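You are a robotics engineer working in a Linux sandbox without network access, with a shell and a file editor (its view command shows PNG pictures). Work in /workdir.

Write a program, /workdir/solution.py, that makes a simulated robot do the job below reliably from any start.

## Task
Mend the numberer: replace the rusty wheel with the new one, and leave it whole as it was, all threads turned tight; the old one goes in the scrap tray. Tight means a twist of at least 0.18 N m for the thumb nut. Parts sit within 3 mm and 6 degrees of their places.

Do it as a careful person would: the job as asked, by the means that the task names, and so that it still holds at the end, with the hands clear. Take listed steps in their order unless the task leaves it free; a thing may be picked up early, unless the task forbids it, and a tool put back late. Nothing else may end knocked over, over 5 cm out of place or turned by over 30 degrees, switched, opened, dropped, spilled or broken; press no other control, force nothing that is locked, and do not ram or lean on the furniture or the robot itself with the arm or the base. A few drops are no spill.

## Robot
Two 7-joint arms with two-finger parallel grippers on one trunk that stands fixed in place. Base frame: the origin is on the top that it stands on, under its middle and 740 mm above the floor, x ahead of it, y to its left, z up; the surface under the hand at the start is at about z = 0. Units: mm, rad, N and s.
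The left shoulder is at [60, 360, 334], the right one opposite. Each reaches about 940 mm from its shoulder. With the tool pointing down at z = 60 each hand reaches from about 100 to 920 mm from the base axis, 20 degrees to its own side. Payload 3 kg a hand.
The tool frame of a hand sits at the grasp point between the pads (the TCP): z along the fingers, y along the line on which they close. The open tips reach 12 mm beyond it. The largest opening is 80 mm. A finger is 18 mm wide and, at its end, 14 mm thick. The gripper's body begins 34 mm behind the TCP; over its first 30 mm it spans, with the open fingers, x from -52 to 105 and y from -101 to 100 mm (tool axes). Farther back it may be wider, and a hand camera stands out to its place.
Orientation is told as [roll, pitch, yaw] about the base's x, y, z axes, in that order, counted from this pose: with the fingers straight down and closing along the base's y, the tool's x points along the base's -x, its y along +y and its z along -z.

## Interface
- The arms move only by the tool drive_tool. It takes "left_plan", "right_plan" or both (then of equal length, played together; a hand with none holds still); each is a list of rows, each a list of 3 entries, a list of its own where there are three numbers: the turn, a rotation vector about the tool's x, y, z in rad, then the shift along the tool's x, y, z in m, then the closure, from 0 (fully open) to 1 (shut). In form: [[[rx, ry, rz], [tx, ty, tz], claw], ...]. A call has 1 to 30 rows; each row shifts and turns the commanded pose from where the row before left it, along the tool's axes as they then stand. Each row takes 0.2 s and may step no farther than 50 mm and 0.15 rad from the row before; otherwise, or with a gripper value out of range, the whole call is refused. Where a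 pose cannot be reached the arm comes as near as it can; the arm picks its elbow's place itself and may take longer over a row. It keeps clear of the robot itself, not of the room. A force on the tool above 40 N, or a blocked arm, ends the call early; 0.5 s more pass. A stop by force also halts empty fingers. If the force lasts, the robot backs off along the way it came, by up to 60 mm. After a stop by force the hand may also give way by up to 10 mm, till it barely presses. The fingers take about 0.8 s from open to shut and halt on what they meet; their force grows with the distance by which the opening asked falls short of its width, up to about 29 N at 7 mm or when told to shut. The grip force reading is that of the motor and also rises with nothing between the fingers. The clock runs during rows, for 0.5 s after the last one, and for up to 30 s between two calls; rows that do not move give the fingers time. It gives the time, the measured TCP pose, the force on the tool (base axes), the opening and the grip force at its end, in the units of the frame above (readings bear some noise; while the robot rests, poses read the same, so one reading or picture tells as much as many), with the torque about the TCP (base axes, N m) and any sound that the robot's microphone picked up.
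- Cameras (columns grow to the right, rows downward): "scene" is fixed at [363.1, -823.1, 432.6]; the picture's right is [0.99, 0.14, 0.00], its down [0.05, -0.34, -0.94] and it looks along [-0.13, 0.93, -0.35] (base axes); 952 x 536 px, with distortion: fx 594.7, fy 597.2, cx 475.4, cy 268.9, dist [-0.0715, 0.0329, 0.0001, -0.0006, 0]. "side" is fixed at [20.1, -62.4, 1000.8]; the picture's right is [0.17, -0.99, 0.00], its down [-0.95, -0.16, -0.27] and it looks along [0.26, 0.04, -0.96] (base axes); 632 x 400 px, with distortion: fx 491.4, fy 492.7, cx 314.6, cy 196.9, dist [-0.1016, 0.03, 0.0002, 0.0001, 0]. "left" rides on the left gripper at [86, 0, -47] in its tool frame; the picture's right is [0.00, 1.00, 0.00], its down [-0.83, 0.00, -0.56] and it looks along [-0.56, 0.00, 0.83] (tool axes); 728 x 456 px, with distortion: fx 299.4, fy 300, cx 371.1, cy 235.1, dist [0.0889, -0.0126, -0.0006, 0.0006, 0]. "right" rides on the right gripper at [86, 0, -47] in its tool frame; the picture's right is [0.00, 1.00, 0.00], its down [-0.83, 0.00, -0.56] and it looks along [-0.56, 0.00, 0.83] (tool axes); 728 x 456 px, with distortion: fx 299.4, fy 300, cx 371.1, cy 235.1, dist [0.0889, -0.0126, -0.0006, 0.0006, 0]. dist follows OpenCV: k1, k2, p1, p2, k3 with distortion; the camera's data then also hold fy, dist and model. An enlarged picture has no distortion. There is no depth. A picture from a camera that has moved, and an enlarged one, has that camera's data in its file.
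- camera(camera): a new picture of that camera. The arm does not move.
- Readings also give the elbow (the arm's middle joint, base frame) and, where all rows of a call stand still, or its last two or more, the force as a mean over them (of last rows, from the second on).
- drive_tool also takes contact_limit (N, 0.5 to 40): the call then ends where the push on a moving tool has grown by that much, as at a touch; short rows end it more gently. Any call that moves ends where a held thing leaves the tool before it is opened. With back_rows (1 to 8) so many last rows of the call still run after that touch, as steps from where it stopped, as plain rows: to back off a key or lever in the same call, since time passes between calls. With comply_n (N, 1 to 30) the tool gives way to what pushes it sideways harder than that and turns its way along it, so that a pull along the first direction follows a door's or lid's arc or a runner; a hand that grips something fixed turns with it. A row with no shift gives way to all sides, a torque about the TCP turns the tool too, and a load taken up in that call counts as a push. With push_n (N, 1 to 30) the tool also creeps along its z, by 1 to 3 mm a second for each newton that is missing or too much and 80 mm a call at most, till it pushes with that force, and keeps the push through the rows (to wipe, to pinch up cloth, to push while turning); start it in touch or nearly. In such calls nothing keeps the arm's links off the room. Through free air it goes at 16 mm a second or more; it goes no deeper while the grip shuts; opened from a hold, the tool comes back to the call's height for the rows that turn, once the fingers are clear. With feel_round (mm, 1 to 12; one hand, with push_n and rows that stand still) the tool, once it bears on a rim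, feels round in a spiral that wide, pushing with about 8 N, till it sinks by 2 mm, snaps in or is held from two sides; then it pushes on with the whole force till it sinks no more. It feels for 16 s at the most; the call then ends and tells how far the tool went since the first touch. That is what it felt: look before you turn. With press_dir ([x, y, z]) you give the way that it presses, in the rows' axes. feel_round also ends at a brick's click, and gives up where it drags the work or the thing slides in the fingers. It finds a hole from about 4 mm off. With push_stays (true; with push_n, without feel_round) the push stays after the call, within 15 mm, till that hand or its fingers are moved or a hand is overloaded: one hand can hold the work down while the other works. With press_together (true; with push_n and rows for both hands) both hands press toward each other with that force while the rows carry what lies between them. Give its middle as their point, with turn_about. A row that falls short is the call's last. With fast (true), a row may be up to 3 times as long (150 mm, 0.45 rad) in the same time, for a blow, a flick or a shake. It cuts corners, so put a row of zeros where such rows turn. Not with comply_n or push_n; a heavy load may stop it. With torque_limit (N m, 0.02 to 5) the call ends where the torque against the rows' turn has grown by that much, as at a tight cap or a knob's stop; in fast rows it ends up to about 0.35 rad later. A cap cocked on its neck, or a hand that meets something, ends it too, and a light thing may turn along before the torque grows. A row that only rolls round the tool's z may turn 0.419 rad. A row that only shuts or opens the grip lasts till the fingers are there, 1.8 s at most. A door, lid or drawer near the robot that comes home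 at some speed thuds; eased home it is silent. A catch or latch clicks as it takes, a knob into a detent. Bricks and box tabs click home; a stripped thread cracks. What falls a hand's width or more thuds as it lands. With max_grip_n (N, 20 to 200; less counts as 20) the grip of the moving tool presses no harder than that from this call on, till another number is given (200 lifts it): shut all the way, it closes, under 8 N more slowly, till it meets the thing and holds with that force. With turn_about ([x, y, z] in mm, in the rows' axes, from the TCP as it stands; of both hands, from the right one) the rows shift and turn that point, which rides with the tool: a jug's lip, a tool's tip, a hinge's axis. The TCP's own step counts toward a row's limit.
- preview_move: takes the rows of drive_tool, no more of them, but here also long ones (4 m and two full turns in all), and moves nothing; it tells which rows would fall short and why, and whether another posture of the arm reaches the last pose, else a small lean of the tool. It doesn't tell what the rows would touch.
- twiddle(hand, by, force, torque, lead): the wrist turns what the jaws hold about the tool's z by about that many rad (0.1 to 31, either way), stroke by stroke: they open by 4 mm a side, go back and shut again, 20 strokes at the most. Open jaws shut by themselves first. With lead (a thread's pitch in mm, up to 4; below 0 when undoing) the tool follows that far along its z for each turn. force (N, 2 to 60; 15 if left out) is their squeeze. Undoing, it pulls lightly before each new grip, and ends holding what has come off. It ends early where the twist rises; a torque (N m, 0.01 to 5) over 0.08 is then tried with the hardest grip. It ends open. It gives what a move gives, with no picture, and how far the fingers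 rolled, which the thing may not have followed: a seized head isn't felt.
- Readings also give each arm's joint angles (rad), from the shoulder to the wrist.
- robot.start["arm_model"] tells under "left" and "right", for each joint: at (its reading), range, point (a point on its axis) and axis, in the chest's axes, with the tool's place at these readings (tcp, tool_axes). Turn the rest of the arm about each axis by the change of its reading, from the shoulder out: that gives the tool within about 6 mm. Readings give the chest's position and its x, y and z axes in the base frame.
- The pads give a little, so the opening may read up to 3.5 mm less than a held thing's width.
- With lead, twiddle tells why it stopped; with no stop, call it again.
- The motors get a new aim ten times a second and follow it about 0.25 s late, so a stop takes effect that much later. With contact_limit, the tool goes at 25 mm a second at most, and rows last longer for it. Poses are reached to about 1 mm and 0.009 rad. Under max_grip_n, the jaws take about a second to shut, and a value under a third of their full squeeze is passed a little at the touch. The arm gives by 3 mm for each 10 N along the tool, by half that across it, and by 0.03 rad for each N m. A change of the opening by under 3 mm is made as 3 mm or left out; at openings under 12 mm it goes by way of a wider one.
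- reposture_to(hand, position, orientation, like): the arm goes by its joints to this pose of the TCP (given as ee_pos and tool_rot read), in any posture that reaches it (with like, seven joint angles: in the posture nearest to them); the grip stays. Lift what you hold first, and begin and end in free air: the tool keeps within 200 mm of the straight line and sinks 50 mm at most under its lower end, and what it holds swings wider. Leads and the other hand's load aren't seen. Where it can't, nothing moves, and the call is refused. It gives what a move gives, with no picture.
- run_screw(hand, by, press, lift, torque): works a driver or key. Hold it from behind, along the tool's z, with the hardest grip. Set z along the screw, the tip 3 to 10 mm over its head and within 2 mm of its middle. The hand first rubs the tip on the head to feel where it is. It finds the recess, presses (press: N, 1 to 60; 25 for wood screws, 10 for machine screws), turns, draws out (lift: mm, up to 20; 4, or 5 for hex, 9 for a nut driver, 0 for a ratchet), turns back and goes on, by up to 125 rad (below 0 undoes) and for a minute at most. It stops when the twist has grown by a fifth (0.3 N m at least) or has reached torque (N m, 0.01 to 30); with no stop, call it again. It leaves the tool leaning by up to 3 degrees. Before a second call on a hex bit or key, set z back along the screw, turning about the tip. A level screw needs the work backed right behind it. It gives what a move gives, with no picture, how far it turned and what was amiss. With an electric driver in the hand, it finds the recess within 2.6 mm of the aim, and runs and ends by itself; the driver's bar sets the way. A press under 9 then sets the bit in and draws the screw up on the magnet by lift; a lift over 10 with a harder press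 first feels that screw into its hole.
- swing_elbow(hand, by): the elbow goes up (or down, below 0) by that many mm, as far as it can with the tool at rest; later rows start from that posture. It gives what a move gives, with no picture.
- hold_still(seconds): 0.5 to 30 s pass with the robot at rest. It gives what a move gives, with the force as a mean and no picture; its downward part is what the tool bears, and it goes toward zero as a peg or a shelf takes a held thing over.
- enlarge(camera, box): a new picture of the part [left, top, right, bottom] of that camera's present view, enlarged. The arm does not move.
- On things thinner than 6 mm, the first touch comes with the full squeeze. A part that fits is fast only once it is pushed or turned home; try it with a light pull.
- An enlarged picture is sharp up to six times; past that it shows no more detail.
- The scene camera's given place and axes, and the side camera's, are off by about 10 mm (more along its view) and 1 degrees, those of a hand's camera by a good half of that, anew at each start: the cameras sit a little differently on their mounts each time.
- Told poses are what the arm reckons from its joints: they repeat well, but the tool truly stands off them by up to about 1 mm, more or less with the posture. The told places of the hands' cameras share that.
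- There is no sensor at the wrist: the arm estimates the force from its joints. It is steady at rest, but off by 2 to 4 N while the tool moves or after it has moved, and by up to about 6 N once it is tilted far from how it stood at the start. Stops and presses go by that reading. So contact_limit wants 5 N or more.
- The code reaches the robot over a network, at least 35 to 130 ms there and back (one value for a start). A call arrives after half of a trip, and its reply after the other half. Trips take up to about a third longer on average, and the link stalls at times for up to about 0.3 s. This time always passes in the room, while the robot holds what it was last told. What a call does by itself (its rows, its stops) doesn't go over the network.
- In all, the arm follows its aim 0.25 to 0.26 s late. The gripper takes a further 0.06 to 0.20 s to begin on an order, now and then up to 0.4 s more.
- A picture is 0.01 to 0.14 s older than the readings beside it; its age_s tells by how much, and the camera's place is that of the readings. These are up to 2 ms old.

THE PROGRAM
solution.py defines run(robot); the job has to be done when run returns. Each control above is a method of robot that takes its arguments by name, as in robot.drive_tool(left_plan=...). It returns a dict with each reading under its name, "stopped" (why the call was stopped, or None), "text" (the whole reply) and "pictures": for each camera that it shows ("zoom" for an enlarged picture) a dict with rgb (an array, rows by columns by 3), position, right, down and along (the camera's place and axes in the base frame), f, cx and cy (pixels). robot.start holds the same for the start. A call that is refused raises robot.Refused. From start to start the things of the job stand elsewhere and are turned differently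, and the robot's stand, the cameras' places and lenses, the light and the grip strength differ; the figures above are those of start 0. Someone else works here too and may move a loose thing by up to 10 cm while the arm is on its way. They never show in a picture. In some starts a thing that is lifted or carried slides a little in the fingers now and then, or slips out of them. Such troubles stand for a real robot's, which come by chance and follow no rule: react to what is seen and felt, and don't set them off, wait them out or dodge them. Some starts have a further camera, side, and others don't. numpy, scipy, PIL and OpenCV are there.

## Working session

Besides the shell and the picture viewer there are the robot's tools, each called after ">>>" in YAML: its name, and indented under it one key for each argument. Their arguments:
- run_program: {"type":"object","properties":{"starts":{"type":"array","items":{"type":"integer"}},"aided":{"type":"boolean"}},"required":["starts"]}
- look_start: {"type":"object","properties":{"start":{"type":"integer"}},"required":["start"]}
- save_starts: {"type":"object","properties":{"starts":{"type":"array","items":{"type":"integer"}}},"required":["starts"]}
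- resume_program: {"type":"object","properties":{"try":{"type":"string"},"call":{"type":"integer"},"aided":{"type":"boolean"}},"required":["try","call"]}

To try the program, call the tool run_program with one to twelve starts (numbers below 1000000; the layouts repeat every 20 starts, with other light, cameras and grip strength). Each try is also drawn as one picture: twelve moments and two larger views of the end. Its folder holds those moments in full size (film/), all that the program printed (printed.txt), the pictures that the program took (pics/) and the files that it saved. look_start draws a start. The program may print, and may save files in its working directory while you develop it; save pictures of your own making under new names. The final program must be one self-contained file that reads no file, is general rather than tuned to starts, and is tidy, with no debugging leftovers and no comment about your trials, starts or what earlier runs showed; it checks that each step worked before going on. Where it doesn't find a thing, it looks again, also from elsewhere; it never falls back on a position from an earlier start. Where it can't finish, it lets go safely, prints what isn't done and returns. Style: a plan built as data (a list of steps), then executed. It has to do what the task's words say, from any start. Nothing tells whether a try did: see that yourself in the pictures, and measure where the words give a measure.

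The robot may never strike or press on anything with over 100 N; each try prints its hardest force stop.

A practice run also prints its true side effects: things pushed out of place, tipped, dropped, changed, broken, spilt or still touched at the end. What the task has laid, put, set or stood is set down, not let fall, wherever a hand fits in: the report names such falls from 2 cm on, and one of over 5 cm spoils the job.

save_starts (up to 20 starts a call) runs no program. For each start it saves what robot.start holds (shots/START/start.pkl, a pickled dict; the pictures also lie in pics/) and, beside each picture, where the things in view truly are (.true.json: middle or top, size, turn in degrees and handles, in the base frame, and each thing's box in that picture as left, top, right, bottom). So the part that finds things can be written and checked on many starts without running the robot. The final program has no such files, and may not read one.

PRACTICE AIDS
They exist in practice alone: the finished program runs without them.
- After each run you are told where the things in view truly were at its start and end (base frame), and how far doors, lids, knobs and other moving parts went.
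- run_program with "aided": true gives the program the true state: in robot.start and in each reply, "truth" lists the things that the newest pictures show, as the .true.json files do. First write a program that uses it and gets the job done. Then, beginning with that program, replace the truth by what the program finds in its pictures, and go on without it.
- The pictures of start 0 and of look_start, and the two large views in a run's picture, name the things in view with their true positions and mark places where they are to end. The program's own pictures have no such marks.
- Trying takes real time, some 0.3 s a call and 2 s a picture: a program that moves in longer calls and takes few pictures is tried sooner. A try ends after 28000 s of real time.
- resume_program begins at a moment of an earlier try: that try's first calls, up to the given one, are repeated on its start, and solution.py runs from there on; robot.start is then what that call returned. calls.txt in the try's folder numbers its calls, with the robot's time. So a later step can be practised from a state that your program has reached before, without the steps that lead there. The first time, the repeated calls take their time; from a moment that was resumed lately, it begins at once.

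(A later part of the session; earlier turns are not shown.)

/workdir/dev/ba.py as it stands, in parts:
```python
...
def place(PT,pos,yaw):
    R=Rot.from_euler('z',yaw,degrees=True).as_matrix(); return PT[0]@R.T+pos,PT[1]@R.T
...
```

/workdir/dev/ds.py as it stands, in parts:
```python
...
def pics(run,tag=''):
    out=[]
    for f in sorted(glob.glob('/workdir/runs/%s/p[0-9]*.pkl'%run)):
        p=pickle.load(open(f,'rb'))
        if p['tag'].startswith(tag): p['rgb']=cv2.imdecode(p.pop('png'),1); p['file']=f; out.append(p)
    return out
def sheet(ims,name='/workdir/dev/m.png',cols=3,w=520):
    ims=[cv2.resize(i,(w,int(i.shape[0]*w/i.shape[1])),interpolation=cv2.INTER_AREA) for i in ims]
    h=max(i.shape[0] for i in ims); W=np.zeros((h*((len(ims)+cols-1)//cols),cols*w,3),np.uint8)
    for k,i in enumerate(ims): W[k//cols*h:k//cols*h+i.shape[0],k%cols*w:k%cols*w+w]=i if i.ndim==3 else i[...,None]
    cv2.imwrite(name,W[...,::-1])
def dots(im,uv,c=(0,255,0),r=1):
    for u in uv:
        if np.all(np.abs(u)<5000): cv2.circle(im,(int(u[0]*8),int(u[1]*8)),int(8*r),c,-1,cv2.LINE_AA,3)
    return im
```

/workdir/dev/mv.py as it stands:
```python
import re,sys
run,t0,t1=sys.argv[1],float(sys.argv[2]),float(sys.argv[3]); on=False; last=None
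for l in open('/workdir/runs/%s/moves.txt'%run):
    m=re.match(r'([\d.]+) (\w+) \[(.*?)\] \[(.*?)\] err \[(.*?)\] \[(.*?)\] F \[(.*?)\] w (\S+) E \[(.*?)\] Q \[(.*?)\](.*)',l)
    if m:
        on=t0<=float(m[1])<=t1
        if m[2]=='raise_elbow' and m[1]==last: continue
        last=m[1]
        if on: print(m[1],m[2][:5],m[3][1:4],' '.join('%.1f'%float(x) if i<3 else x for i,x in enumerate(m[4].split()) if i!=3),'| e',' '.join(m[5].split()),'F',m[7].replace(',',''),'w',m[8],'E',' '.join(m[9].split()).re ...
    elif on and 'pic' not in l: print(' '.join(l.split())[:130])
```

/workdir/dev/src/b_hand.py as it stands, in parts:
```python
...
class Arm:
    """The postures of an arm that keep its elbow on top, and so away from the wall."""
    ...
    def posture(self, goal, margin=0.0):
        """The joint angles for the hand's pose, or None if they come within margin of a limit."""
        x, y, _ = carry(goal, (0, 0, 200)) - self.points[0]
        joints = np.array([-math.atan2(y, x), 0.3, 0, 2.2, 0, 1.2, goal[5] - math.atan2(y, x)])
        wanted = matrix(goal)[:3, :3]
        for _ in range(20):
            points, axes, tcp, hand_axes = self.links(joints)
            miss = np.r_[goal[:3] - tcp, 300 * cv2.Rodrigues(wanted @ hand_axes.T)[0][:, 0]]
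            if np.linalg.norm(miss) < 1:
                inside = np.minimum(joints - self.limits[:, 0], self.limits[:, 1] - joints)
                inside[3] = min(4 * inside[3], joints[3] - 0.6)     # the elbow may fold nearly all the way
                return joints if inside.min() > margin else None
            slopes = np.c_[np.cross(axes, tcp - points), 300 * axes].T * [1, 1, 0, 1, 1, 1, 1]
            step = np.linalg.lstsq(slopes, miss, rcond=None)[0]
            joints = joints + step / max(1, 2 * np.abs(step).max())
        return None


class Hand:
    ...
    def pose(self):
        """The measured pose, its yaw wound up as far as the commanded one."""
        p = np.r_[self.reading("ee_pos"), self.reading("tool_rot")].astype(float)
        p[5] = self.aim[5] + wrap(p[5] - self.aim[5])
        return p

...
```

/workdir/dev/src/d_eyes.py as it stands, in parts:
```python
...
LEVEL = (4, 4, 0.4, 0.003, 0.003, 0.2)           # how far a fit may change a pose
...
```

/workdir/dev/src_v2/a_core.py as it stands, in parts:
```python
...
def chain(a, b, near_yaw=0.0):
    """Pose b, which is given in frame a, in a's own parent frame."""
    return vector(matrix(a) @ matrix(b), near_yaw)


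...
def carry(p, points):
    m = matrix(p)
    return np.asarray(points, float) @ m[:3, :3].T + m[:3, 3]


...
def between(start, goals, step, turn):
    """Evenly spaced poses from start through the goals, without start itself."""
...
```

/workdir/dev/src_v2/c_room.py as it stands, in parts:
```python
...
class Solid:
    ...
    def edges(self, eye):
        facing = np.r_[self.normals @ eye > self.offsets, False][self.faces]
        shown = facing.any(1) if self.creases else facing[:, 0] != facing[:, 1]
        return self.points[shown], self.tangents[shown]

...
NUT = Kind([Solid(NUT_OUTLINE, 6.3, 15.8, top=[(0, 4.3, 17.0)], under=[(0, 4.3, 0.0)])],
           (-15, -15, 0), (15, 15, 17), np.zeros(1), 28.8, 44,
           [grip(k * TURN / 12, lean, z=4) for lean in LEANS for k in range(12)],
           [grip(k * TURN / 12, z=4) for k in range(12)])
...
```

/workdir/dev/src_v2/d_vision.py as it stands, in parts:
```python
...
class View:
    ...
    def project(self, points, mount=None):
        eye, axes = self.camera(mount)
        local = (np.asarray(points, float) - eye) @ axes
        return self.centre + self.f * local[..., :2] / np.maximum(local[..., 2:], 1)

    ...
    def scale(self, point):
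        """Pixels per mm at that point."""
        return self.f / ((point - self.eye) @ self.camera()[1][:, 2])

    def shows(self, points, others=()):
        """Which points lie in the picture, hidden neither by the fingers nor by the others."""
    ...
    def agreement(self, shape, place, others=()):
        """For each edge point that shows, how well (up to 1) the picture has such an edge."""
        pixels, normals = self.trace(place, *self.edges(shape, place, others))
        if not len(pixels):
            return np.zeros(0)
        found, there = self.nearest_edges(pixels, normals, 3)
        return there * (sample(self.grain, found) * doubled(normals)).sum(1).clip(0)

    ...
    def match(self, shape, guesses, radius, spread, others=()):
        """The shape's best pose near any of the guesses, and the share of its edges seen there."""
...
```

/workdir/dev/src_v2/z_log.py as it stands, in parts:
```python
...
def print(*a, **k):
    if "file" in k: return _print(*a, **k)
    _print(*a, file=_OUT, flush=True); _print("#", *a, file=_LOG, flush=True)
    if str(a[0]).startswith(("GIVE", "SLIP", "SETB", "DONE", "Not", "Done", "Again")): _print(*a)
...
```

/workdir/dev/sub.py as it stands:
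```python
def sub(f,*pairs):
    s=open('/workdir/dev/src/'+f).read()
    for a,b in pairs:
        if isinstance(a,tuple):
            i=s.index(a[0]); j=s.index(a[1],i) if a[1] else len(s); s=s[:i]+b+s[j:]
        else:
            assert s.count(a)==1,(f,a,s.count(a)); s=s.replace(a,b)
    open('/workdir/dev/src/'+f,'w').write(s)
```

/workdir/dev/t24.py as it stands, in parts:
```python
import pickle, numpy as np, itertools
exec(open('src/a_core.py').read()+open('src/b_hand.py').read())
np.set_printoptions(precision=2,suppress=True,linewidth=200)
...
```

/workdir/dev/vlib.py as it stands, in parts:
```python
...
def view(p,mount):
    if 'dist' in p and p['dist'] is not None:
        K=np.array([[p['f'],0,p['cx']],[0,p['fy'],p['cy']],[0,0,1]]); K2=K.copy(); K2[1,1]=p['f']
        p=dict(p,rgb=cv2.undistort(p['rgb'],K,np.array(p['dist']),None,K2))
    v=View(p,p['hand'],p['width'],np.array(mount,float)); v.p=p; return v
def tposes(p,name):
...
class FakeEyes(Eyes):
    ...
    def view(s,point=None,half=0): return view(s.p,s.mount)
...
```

```bash
cd /workdir; echo S5; sed -n '/STEP fit (.thumb nut/,$p' runs/028_start5/out.txt | grep -v "STEP back_off\|STEP locate\|find_tray\|pic" | cut -c1-120 | head -50; echo S18;  sed -n '/STEP fit (.bridge/,$p' runs/028_start18/out.txt | grep -v "STEP back_off\|STEP locate\|find_tray" | cut -c1-120 | head -16; echo S10; sed -n '/bridge has left/,$p' runs/028_start10/out.txt | grep "fit \["| head -5
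```

```text
S5
STEP fit ('thumb nut', 'loose', '') 543.4
   fit [ 396.82 -239.99    0.      0.     -0.      0.  ] 0.0 from [ 385.42 -224.91    0.      0.  ]
Again, as the thumb nut is not where it was.
STEP fit ('thumb nut', 'lost', '') 554.9
   fit [ 311.62 -179.27   -0.01    0.     -0.     -0.01] 0.49 from [ 303. -183.    0.    0.]
   fit [ 570.72 -276.05   -0.     -0.      0.     -0.03] 0.19 from [ 549. -252.    0.    0.]
   fit [581.62 -54.41   0.     0.     0.     0.01] 0.15 from [558. -51.   0.   0.]
   fit [435.68 187.23   0.    -0.     0.    -0.02] 0.0 from [426. 162.   0.   0.]
   fit [466.2  148.29  -0.    -0.    -0.     0.04] 0.0 from [447. 132.   0.   0.]
   fit [355.73 -60.42   0.01  -0.     0.    -0.04] 0.11 from [330. -66.   0.   0.]
   fit [403.33 -74.66  17.5    0.     0.     0.  ] 0.0 from [403.33 -74.66  17.5    0.  ]
   fit [454.93 140.46   4.     0.    -0.     2.21] 0.2 from [485.59 192.25   4.     2.22]
   fit [ 311.61 -179.67    0.02    0.     -0.      0.02] 0.5 from [ 315. -174.    0.    0.]
   fit [ 568.49 -327.97    0.      0.      0.     -0.  ] 0.31 from [ 546. -324.    0.    0.]
   fit [ 576.24 -154.59    0.     -0.      0.      0.04] 0.16 from [ 555. -135.    0.    0.]
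   fit [497.68 133.67  -0.     0.     0.     0.  ] 0.0 from [522. 117.   0.   0.]
   fit [ 573.34 -215.56    0.     -0.      0.      0.09] 0.16 from [ 552. -207.    0.    0.]
   fit [588.84  58.16   0.01   0.     0.    -0.02] 0.15 from [564.  57.   0.   0.]
   fit [403.33 -74.66  17.5    0.     0.     0.  ] 0.0 from [403.33 -74.66  17.5    0.  ]
   fit [481.24 192.95   4.     0.    -0.     2.17] 0.0 from [485.59 192.25   4.     2.22]
   fit [ 311.69 -179.77   -0.01    0.     -0.     -0.01] 0.64 from [ 318. -177.    0.    0.]
   fit [ 311.1  -179.6     0.09   -0.      0.      0.06] 0.58 from [ 311.69 -179.77   -0.01   -0.01]
   in_hand False [0. 0. 0. 0. 0. 0.] 
STEP park ('thumb nut', 'held', '') 600.3
   in_hand False [0. 0. 0. 0. 0. 0.] 
   fit [ 260.6  -100.36    0.12   -0.     -0.     -0.66] 0.63 from [ 260.   -100.      0.     -0.63]
   fit [ 260.38 -100.44    0.19   -0.     -0.     -0.59] 0.63 from [ 260.6  -100.36    0.     -0.66]
   in_hand False [0. 0. 0. 0. 0. 0.] 
STEP park ('thumb nut', 'held', '') 636.4
   in_hand False [0. 0. 0. 0. 0. 0.] 
   fit [260.2  -99.82  -0.    -0.    -0.    -0.66] 0.62 from [ 260.   -100.      0.     -0.63]
   fit [260.4  -99.9    0.03  -0.    -0.    -0.68] 0.62 from [260.2  -99.82   0.    -0.66]
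   in_hand False [0. 0. 0. 0. 0. 0.] 
STEP park ('thumb nut', 'held', '') 672.2
   in_hand False [0. 0. 0. 0. 0. 0.] 
   fit [ 260.17 -100.58    0.16   -0.     -0.     -0.64] 0.61 from [ 260.   -100.      0.     -0.63]
   fit [ 260.06 -100.54    0.21   -0.     -0.     -0.59] 0.6 from [ 260.17 -100.58    0.     -0.64]
   in_hand False [0. 0. 0. 0. 0. 0.] 
STEP park ('thumb nut', 'held', '') 708.0
   in_hand False [0. 0. 0. 0. 0. 0.] 
   fit [ 259.72 -100.78    0.03   -0.     -0.     -0.64] 0.59 from [ 260.   -100.      0.     -0.63]
Again, as the thumb nut could not be taken the right way round.
STEP fit ('thumb nut', 'loose', '') 736.9
   fit [ 259.98 -100.37    0.12   -0.     -0.     -0.68] 0.63 from [ 259.72 -100.78    0.     -0.64]
   in_hand False [0. 0. 0. 0. 0. 0.] 
STEP park ('thumb nut', 'held', '') 761.2
   in_hand False [0. 0. 0. 0. 0. 0.] 
   fit [ 259.7  -100.09    0.05   -0.     -0.     -0.55] 0.61 from [ 260.   -100.      0.     -0.63]
   fit [ 259.56 -100.08    0.09   -0.     -0.     -0.64] 0.6 from [ 259.7  -100.09    0.     -0.55]
   in_hand False [0. 0. 0. 0. 0. 0.] 
S18
STEP fit ('bridge', 'loose', '') 541.7
STEP pick ('bridge', 'loose', '') 541.7
   pic 44 sight
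   fit [438.49  74.97  -0.13  -0.     0.     0.  ] 0.87 from [438.81  74.97   0.     0.  ]
   pic 45 in_hand
   in_hand True [ 0.48 -0.03  0.1   0.    0.19  0.  ] 
STEP slip_on ('bridge', 'held', '') 561.6
    slip_on False
STEP park ('bridge', 'held', '') 616.6
   pic 46 in_hand
   in_hand True [-0.09 -0.24 -2.77  0.   -0.03  0.  ] 
   pic 47 sight
   fit [ 363.48 -225.31   -0.21    0.      0.      0.  ] 0.89 from [ 364.   -225.03    0.      0.  ]
Again, as the bridge did not go onto the spindle.
STEP fit ('bridge', 'loose', '') 630.6
STEP pick ('bridge', 'loose', '') 630.6
S10
   fit [333.52 -79.3   91.8   -0.02   0.01  -0.01] 0.21 from [334.7  -75.09  91.     0.  ]
   fit [373.91 -81.6  101.8    0.06   0.05   2.91] 0.19 from [334.7  -75.09 103.     0.  ]
   fit [ 342.43 -265.57   -0.05    0.      0.     -6.09] 0.91 from [ 309. -261.    0.    0.]
   fit [333.93 -74.41  78.59  -0.03  -0.01  -3.15] 0.83 from [334.7  -75.09  78.    -3.14]
   fit [333.62 -74.44  79.44  -0.02  -0.01  -2.61] 0.81 from [334.7  -75.09  90.    -3.14]
```

```bash
cd /workdir/dev; cat ds.py; sed -n '30,$p' vlib.py; cat > t25.py <<'E'
from vlib import *
P=pics('028_start5'); ims=[]
for p in P:
    if p['clock']>540 and p['tag'] in('sight','in_hand') and len(ims)<3: ims.append(p['rgb']); print(p['file'][-8:],p['tag'])
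P=pics('028_start15')
for k in (53,54,55,57,58,68): ims.append(P[k]['rgb'])
sheet(ims,cols=3,w=500)
E
python t25.py
```

```text
import pickle,cv2,glob,numpy as np
def load(f):
    p=pickle.load(open(f,'rb')); p['rgb']=cv2.imdecode(p.pop('png'),1); return p
def pics(run,tag=''):
    out=[]
    for f in sorted(glob.glob('/workdir/runs/%s/p[0-9]*.pkl'%run)):
        p=pickle.load(open(f,'rb'))
        if p['tag'].startswith(tag): p['rgb']=cv2.imdecode(p.pop('png'),1); p['file']=f; out.append(p)
    return out
def sheet(ims,name='/workdir/dev/m.png',cols=3,w=520):
    ims=[cv2.resize(i,(w,int(i.shape[0]*w/i.shape[1])),interpolation=cv2.INTER_AREA) for i in ims]
    h=max(i.shape[0] for i in ims); W=np.zeros((h*((len(ims)+cols-1)//cols),cols*w,3),np.uint8)
    for k,i in enumerate(ims): W[k//cols*h:k//cols*h+i.shape[0],k%cols*w:k%cols*w+w]=i if i.ndim==3 else i[...,None]
    cv2.imwrite(name,W[...,::-1])
def dots(im,uv,c=(0,255,0),r=1):
    for u in uv:
        if np.all(np.abs(u)<5000): cv2.circle(im,(int(u[0]*8),int(u[1]*8)),int(8*r),c,-1,cv2.LINE_AA,3)
    return im
class FakeEyes(Eyes):
    def __init__(s,room,mount=np.zeros(6)): s.room=room; s.hand=FakeHand(); s.mount=np.array(mount,float)
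    def use(s,p): s.p=p; s.hand.pose=p['hand']; return s.view()
    def view(s,point=None,half=0): return view(s.p,s.mount)
def parts():
    return [Part('w%d'%i,WHEEL,pose(z=30+12*i,yaw=math.pi)) for i in range(5)]+[Part('bridge',BRIDGE,pose(z=91)),Part('nut',NUT,pose(z=100))]
def ttray(P):
    tt=[t_ for p in P for t_ in p['truth'] if 'tray' in t_['name']][0]; return pose(*(tt.get('top') or tt['centre'])[:2],yaw=math.radians(tt['yaw']))
p039.pkl sight
p040.pkl sight
p061.pkl sight
```

View /workdir/dev/m.png

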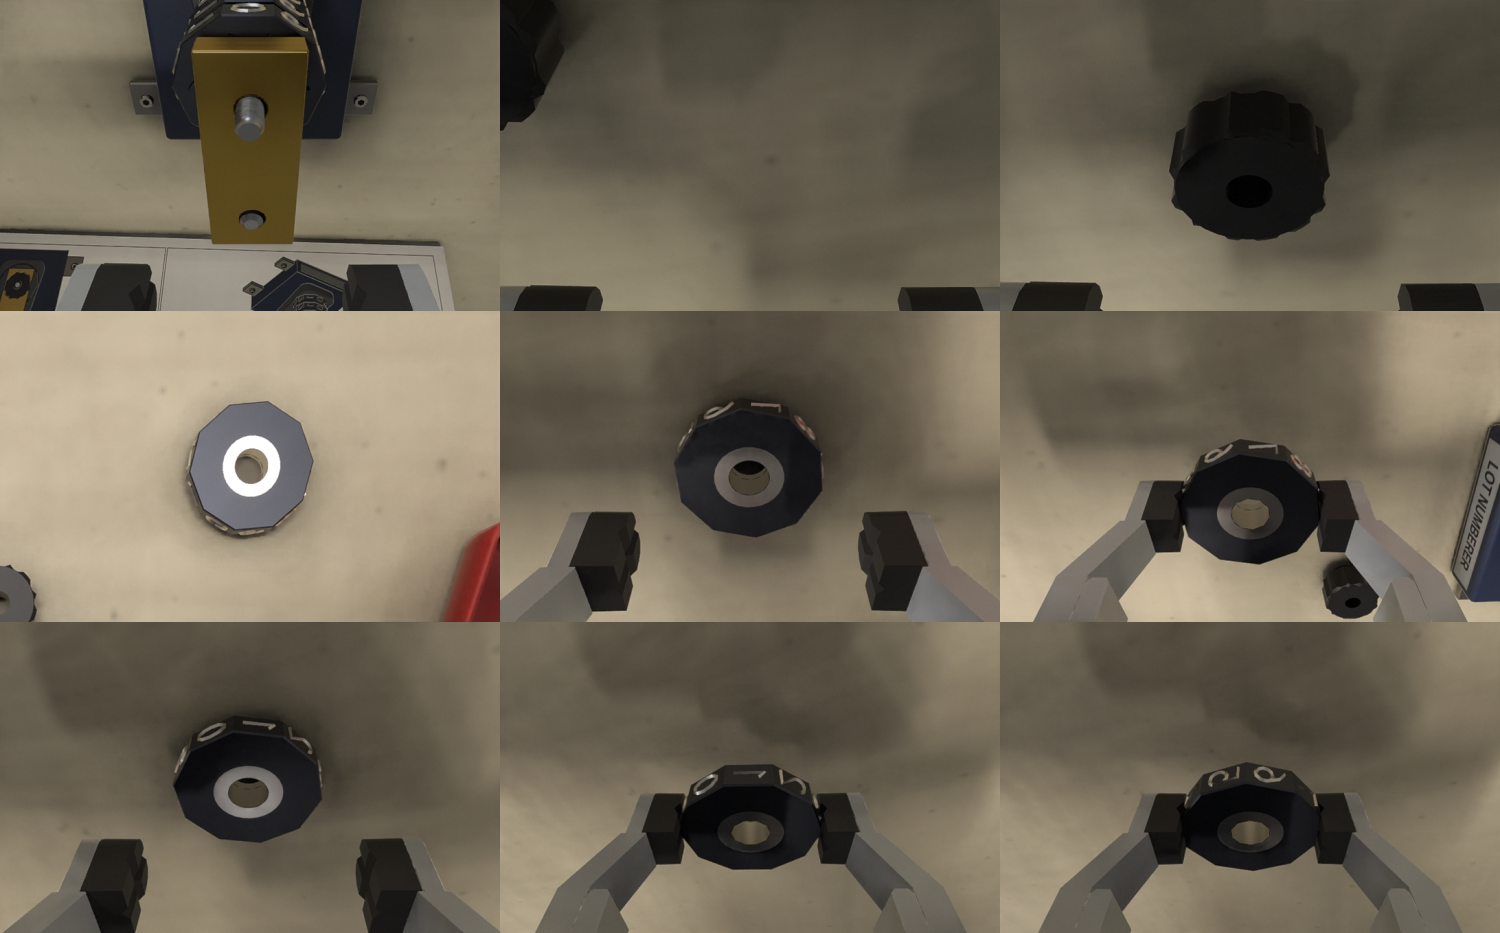

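```bash
cd /workdir/dev; cat > t25.py <<'E'
from vlib import *
ims=[]
def ov(v,shape,place):
    pts,tan=v.edges(shape,place); ag=v.agreement(shape,place); im=(np.sqrt(v.rgb/255.)*255).astype(np.uint8); uv=v.project(carry(place,pts))
    dots(im,uv[ag>.5],(0,255,0)); dots(im,uv[ag<=.5],(255,0,0)); c=uv.mean(0).astype(int); r=int(np.ptp(uv,axis=0).max()*.75); print(ag.mean().round(2),len(ag),v.scale(place[:3]).round(1))
    return np.pad(im,((300,300),(300,300),(0,0)))[c[1]-r+300:c[1]+r+300,c[0]-r+300:c[0]+r+300]
P=pics('028_start5')
for p in P:
    if p['clock']>550 and p['tag'] in('sight','in_hand','search') and len(ims)<8:
        T=tposes(p,'thumb nut'); v=view(p,p['mount'])
        if not T or not v.shows(carry(T[0],[(0,0,15)]))[0]: continue
        q,s=v.match(NUT.shape,[T[0]],3,LEVEL); print(p['file'][-8:],p['tag'],round(s,2),end=' '); ims.append(ov(v,NUT.shape,q))
sheet(ims,cols=4,w=350)
E
python t25.py
```

```text
p042.pkl search 0.5 0.5 78 3.7
p051.pkl search 0.53 0.53 78 4.0
p060.pkl search 0.62 0.62 78 3.7
p061.pkl sight 0.65 0.65 78 7.1
p062.pkl in_hand 0.46 0.46 50 5.3
p063.pkl in_hand 0.45 0.45 50 5.3
p064.pkl sight 0.65 0.65 78 7.1
p065.pkl sight 0.6 0.6 78 7.1
```

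View /workdir/dev/m.png

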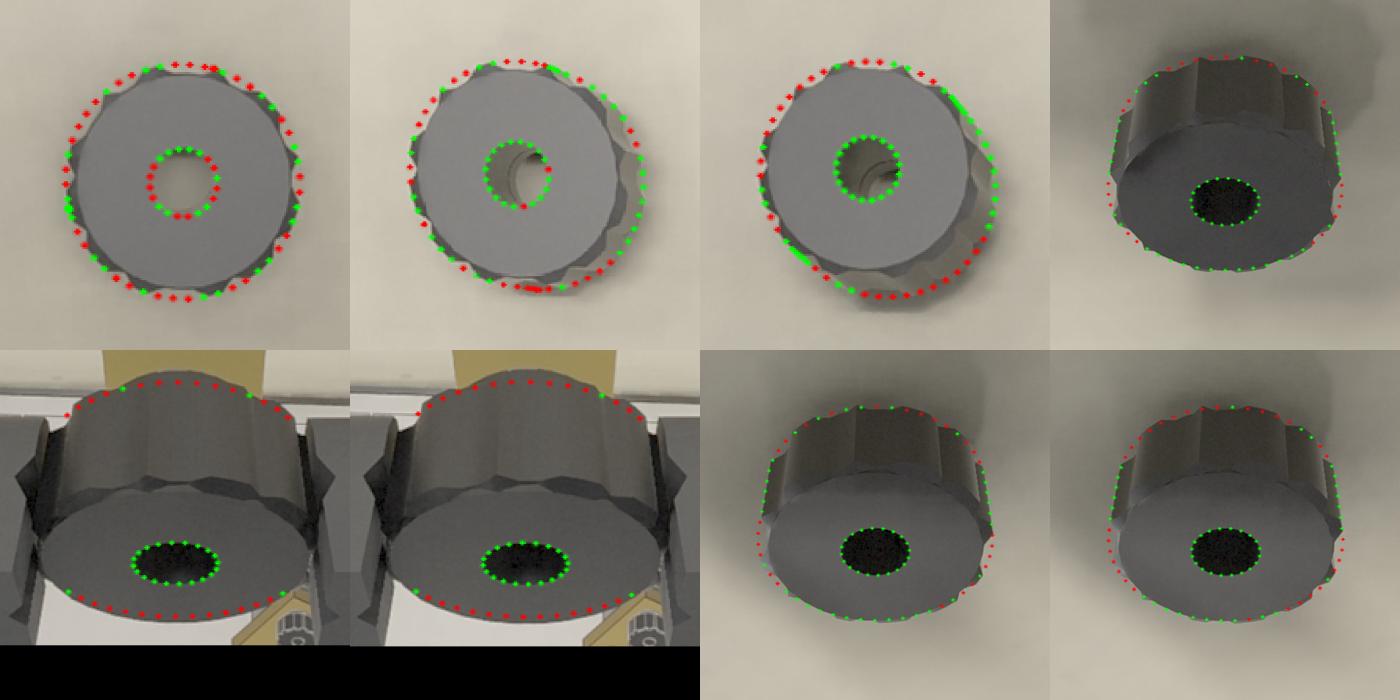

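```bash
cd /workdir; python dev/mv.py 028_start18 556 618 200 | sed -E 's/ E .* Q [-0-9. ]+//' | cut -c1-250
```

```text
556.1 drive  459.5 75.0 13.1 0. 0. | e 0.2 -0.01 0.21 F 0.3 -0.3 -0.3 w 29.6
557.4 drive  459.5 75.0 53.1 0. 0. | e -0.2 -0.21 0.41 F 0.1 -0.7 -2.4 w 29.6[([459.0, 75.0, 45.0], -90.0, 0)]
558.8 drive  459.5 75.0 148.3 0. 0. | e -0.3 0.19 -0.04 F 1.0 0.7 -2.6 w 29.6[([459.0, 75.0, 140.0], -90.0, 0)]
560.5 repos  432.9 -0.0 148.3 0. 0. | e 0.65 1. -0.84 F 1.1 0.2 -1.9 w 29.6[([434.0, 1.0, 139.0], -90.0, 0)]
561.6 repos  406.4 -75.0 148.3 0. 0. | e 0. 0.82 -0.24 F 1.2 -1.6 -2.6 w 29.6[([406.0, -74.0, 139.0], -90.0, 0)]
# in_hand True [ 0.48 -0.03 0.1 0. 0.19 0. ]
# STEP slip_on ('bridge', 'held', '') 561.6
563.2 repos  405.9 -75.0 148.3 -0. 0. | e 0.12 0.09 -0.01 F 0.9 -1.9 -2.1 w 29.4[([406.0, -75.0, 136.0], -90.0, 0)]
564.2 drive  405.9 -75.0 129.3 -0. 0. | e 0.02 -0.21 -0.11 F 1.7 0.6 -2.0 w 29.4[([406.0, -75.0, 117.0], -90.0, 0)]
567.7 drive con 405.9 -75.0 107.9 -0. 0. | e 0.22 -0.51 -0. F 1.6 0.1 -1.1 w 29.4stopped in row 14 (left hand): the force on the tool changed by as much as was asked; the commanded pose now lies on the row's line, as far along as t [([406.0, -76.0, 9
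584.8 drive pus 405.9 -75.0 107.9 -0. 0. | e -0.68 -0.41 -0.6 F 8.0 6.4 3.6 w 29.4[('the left tool went since the first touch', [-1.0, 0.0, -0.8])] [([405.0, -76.0, 96.0], -90.0, 0)]
586.0 drive con 405.2 -75.4 107.3 0. 0. | e 0.1 0.2 0. F 2.3 0.2 0.7 w 29.4stopped in row 3 (left hand): the force on the tool changed by as much as was asked; the commanded pose now lies on the row's line, as far along as th [([405.0, -76.0, 96.0], 
591.8 drive pus 405.4 -74.1 107.2 0. -0. | e 0. 0. 0. F 2.5 -2.5 -3.7 w 29.4stopped in row 2 (left hand): it sank and bears again, or is held from two sides; the commanded pose is now the measured one [('the left tool went since the first touch', [-0
593.0 drive con 405.4 -74.1 107.1 0. -0. | e 0. -0.1 -0. F 1.1 -0.9 -0.7 w 29.4stopped in row 3 (left hand): the force on the tool changed by as much as was asked; the commanded pose now lies on the row's line, as far along as th [([405.0, -74.0, 96.
597.3 drive pus 406.7 -75.6 107.2 0. 0. | e 0. 0. 0. F 0.8 0.1 0.7 w 29.4stopped in row 2 (left hand): it sank and bears again, or is held from two sides; the commanded pose is now the measured one [('the left tool went since the first touch', [1.2, 
598.7 drive con 406.7 -75.6 107.2 0. 0. | e -0.1 0. 0. F 1.5 0.0 0.5 w 29.4stopped in row 3 (left hand): the force on the tool changed by as much as was asked; the commanded pose now lies on the row's line, as far along as th [([407.0, -76.0, 96.0], 
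603.3 drive pus 405.3 -74.6 107.2 -0. 0.02 | e 0. 0. 0. F 2.5 -1.7 -2.8 w 29.4stopped in row 2 (left hand): it sank and bears again, or is held from two sides; the commanded pose is now the measured one [('the left tool went since the first touch', [
604.6 drive con 405.3 -74.6 107.1 -0. 0.02 | e 0.1 -0.2 -0. F 1.2 -0.8 -0.4 w 29.4stopped in row 3 (left hand): the force on the tool changed by as much as was asked; the commanded pose now lies on the row's line, as far along as th [([406.0, -75.0, 
609.5 drive pus 405.2 -74.1 107.0 -0.01 -0. | e 0. 0. 0. F 2.0 -0.9 -3.4 w 29.4stopped in row 2 (left hand): it sank and bears again, or is held from two sides; the commanded pose is now the measured one [('the left tool went since the first touch', 
610.7 drive con 405.2 -74.1 106.8 -0.01 -0. | e 0.1 -0.1 -0. F 0.8 0.4 -0.9 w 29.4stopped in row 3 (left hand): the force on the tool changed by as much as was asked; the commanded pose now lies on the row's line, as far along as th [([405.0, -74.0, 
614.8 drive pus 406.5 -74.5 106.9 -0. -0.01 | e 0. 0. 0. F 1.1 -0.9 -1.1 w 29.4stopped in row 2 (left hand): it sank and bears again, or is held from two sides; the commanded pose is now the measured one [('the left tool went since the first touch', 
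# slip_on False
616.6 drive  406.5 -74.5 148.3 -0. -0.01 | e -0.3 0.4 -0.04 F 1.4 1.0 -2.2 w 29.4[([406.0, -74.0, 137.0], -91.0, 0)]
# STEP park ('bridge', 'held', '') 616.6
# in_hand True [-0.09 -0.24 -2.77 0. -0.03 0. ]
617.9 repos  395.6 -149.6 148.3 -0. -0.01 | e -0.22 -0.28 0.06 F 0.3 0.0 -2.0 w 29.4[([395.0, -150.0, 137.0], -91.0, 0)]
```

```bash
cd /workdir/dev; cat > e1.py <<'E'
from sub import sub
sub('b_hand.py',
('''        joints = np.array([-math.atan2(y, x), 0.3, 0, 2.2, 0, 1.2, goal[5] - math.atan2(y, x)])
''','''        bearing, sense = math.atan2(y, x), np.sign(self.axes[0, 2])
        joints = np.array([sense * bearing, 0.3, 0, 2.2, 0, 1.2, sense * (bearing - goal[5])])
'''))
E
python e1.py; cat > t26.py <<'E'
import mock; from mock import *
L,R=Arm(S,'left'),Arm(S,'right'); print(L.limits.T,R.limits.T,L.axes[0],R.axes[0])
def mar(A,g):
    q=A.posture(g,-9)
    if q is None: return -9,None
    ins=np.minimum(q-A.limits[:,0],A.limits[:,1]-q); ins[3]=min(4*ins[3],q[3]-.6); return round(ins.min(),2),q
res=[]
for x,z,yaw in itertools.product((290,330),(260,),(0,.3,-.3)):
  for spin in np.arange(-1.2,1.3,.3):
    H=chain(pose(x,0,z,yaw=yaw),pose(roll=-math.pi/2,lean=spin)); ml,ql=mar(L,H)
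    mlb=min(mar(L,p)[0] for p in between(pose(350,0,330,lean=.3,yaw=-.8),[chain(H,pose(z=60)),H],80,.3))
    for d in (1.257,-1.257,1.571,-1.571,1.885,-1.885):
        G=chain(H,pose(z=-14,roll=math.pi,yaw=d)); mr,qr=mar(R,G)
        mrb=min(mar(R,p)[0] for p in between(pose(360,-450,550),[chain(G,pose(z=70)),G,chain(G,pose(z=70)),pose(350,0,330,lean=.3,yaw=.8)],80,.3))
        res.append((min(mlb,mrb),x,yaw,round(spin,1),d,ml,mlb,mr,mrb,G[3:].round(2),ql,qr))
for r in sorted(res,key=lambda r:-r[0])[:14]: print(*r)
E
OMP_NUM_THREADS=1 python t26.py | cut -c1-200
```

```text
[[-2.86 -1.73 -2.86  0.1  -2.86  0.1  -3.65]
 [ 2.86  1.73  2.86  3.04  2.86  3.12  2.08]] [[-2.86 -1.73 -2.86  0.1  -2.86  0.1  -3.65]
 [ 2.86  1.73  2.86  3.04  2.86  3.12  2.08]] [ 0.  0. -1.] [0. 0. 1.]
0.41 330 0 -1.2 1.885 0.76 0.45 0.78 0.41 [1.57 0.68 0.  ] [ 0.57 -0.11  0.    2.82  2.1   1.34 -2.4 ] [ 0.53 -0.13  0.    2.84  2.06  1.36 -0.51]
0.41 330 0 -0.9 1.571 0.76 0.51 0.78 0.41 [1.57 0.67 0.  ] [ 0.57 -0.11  0.    2.82  2.1   1.34 -2.1 ] [ 0.53 -0.13 -0.    2.84  2.06  1.36 -0.53]
0.41 330 0 -0.9 1.885 0.76 0.51 0.78 0.41 [1.57 0.99 0.  ] [ 0.57 -0.11  0.    2.82  2.1   1.34 -2.1 ] [ 0.53 -0.13  0.    2.84  2.06  1.36 -0.21]
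0.41 330 0 -0.6 1.257 0.76 0.51 0.78 0.41 [1.57 0.66 0.  ] [ 0.57 -0.11  0.    2.82  2.1   1.34 -1.8 ] [ 0.53 -0.13 -0.    2.84  2.06  1.36 -0.54]
0.41 330 0 -0.6 1.571 0.76 0.51 0.78 0.41 [1.57 0.97 0.  ] [ 0.57 -0.11  0.    2.82  2.1   1.34 -1.8 ] [ 0.53 -0.13 -0.    2.84  2.06  1.36 -0.23]
0.41 330 0 -0.6 1.885 0.76 0.51 0.77 0.41 [1.57 1.28 0.  ] [ 0.57 -0.11  0.    2.82  2.1   1.34 -1.8 ] [ 0.53 -0.13 -0.    2.85  2.06  1.36  0.09]
0.41 330 0 -0.3 1.257 0.76 0.51 0.78 0.41 [1.57 0.96 0.  ] [ 0.57 -0.11  0.    2.82  2.1   1.34 -1.5 ] [ 0.53 -0.13 -0.    2.84  2.06  1.36 -0.24]
0.41 330 0 -0.3 1.571 0.76 0.51 0.77 0.41 [1.57 1.27 0.  ] [ 0.57 -0.11  0.    2.82  2.1   1.34 -1.5 ] [ 0.53 -0.13  0.    2.85  2.06  1.36  0.07]
0.41 330 0 0.0 1.257 0.76 0.51 0.77 0.41 [1.57 1.26 0.  ] [ 0.57 -0.11 -0.    2.82  2.1   1.35 -1.2 ] [ 0.53 -0.13 -0.    2.85  2.06  1.36  0.06]
0.41 330 0 0.3 1.257 0.76 0.51 0.77 0.41 [1.57 1.56 0.  ] [ 0.57 -0.11 -0.    2.82  2.1   1.34 -0.9 ] [ 0.53 -0.13  0.    2.85  2.06  1.36  0.36]
0.41 330 0 0.3 1.571 0.76 0.51 0.78 0.41 [-1.57  1.27 -3.14] [ 0.57 -0.11 -0.    2.82  2.1   1.34 -0.9 ] [ 0.53 -0.13 -0.    2.84  2.06  1.36  0.67]
0.41 330 0 0.6 1.571 0.76 0.5 0.78 0.41 [-1.57  0.97 -3.14] [ 0.57 -0.11  0.    2.82  2.1   1.34 -0.6 ] [ 0.53 -0.13  0.    2.84  2.06  1.36  0.97]
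0.41 330 0 0.9 1.257 0.76 0.51 0.78 0.41 [-1.57  0.98 -3.14] [ 0.57 -0.11 -0.    2.82  2.1   1.34 -0.3 ] [ 0.53 -0.12  0.    2.84  2.06  1.36  0.96]
0.4 330 0 -1.2 1.571 0.76 0.45 0.78 0.4 [1.57 0.37 0.  ] [ 0.57 -0.11  0.    2.82  2.1   1.34 -2.4 ] [ 0.53 -0.13  0.    2.84  2.06  1.36 -0.83]
```

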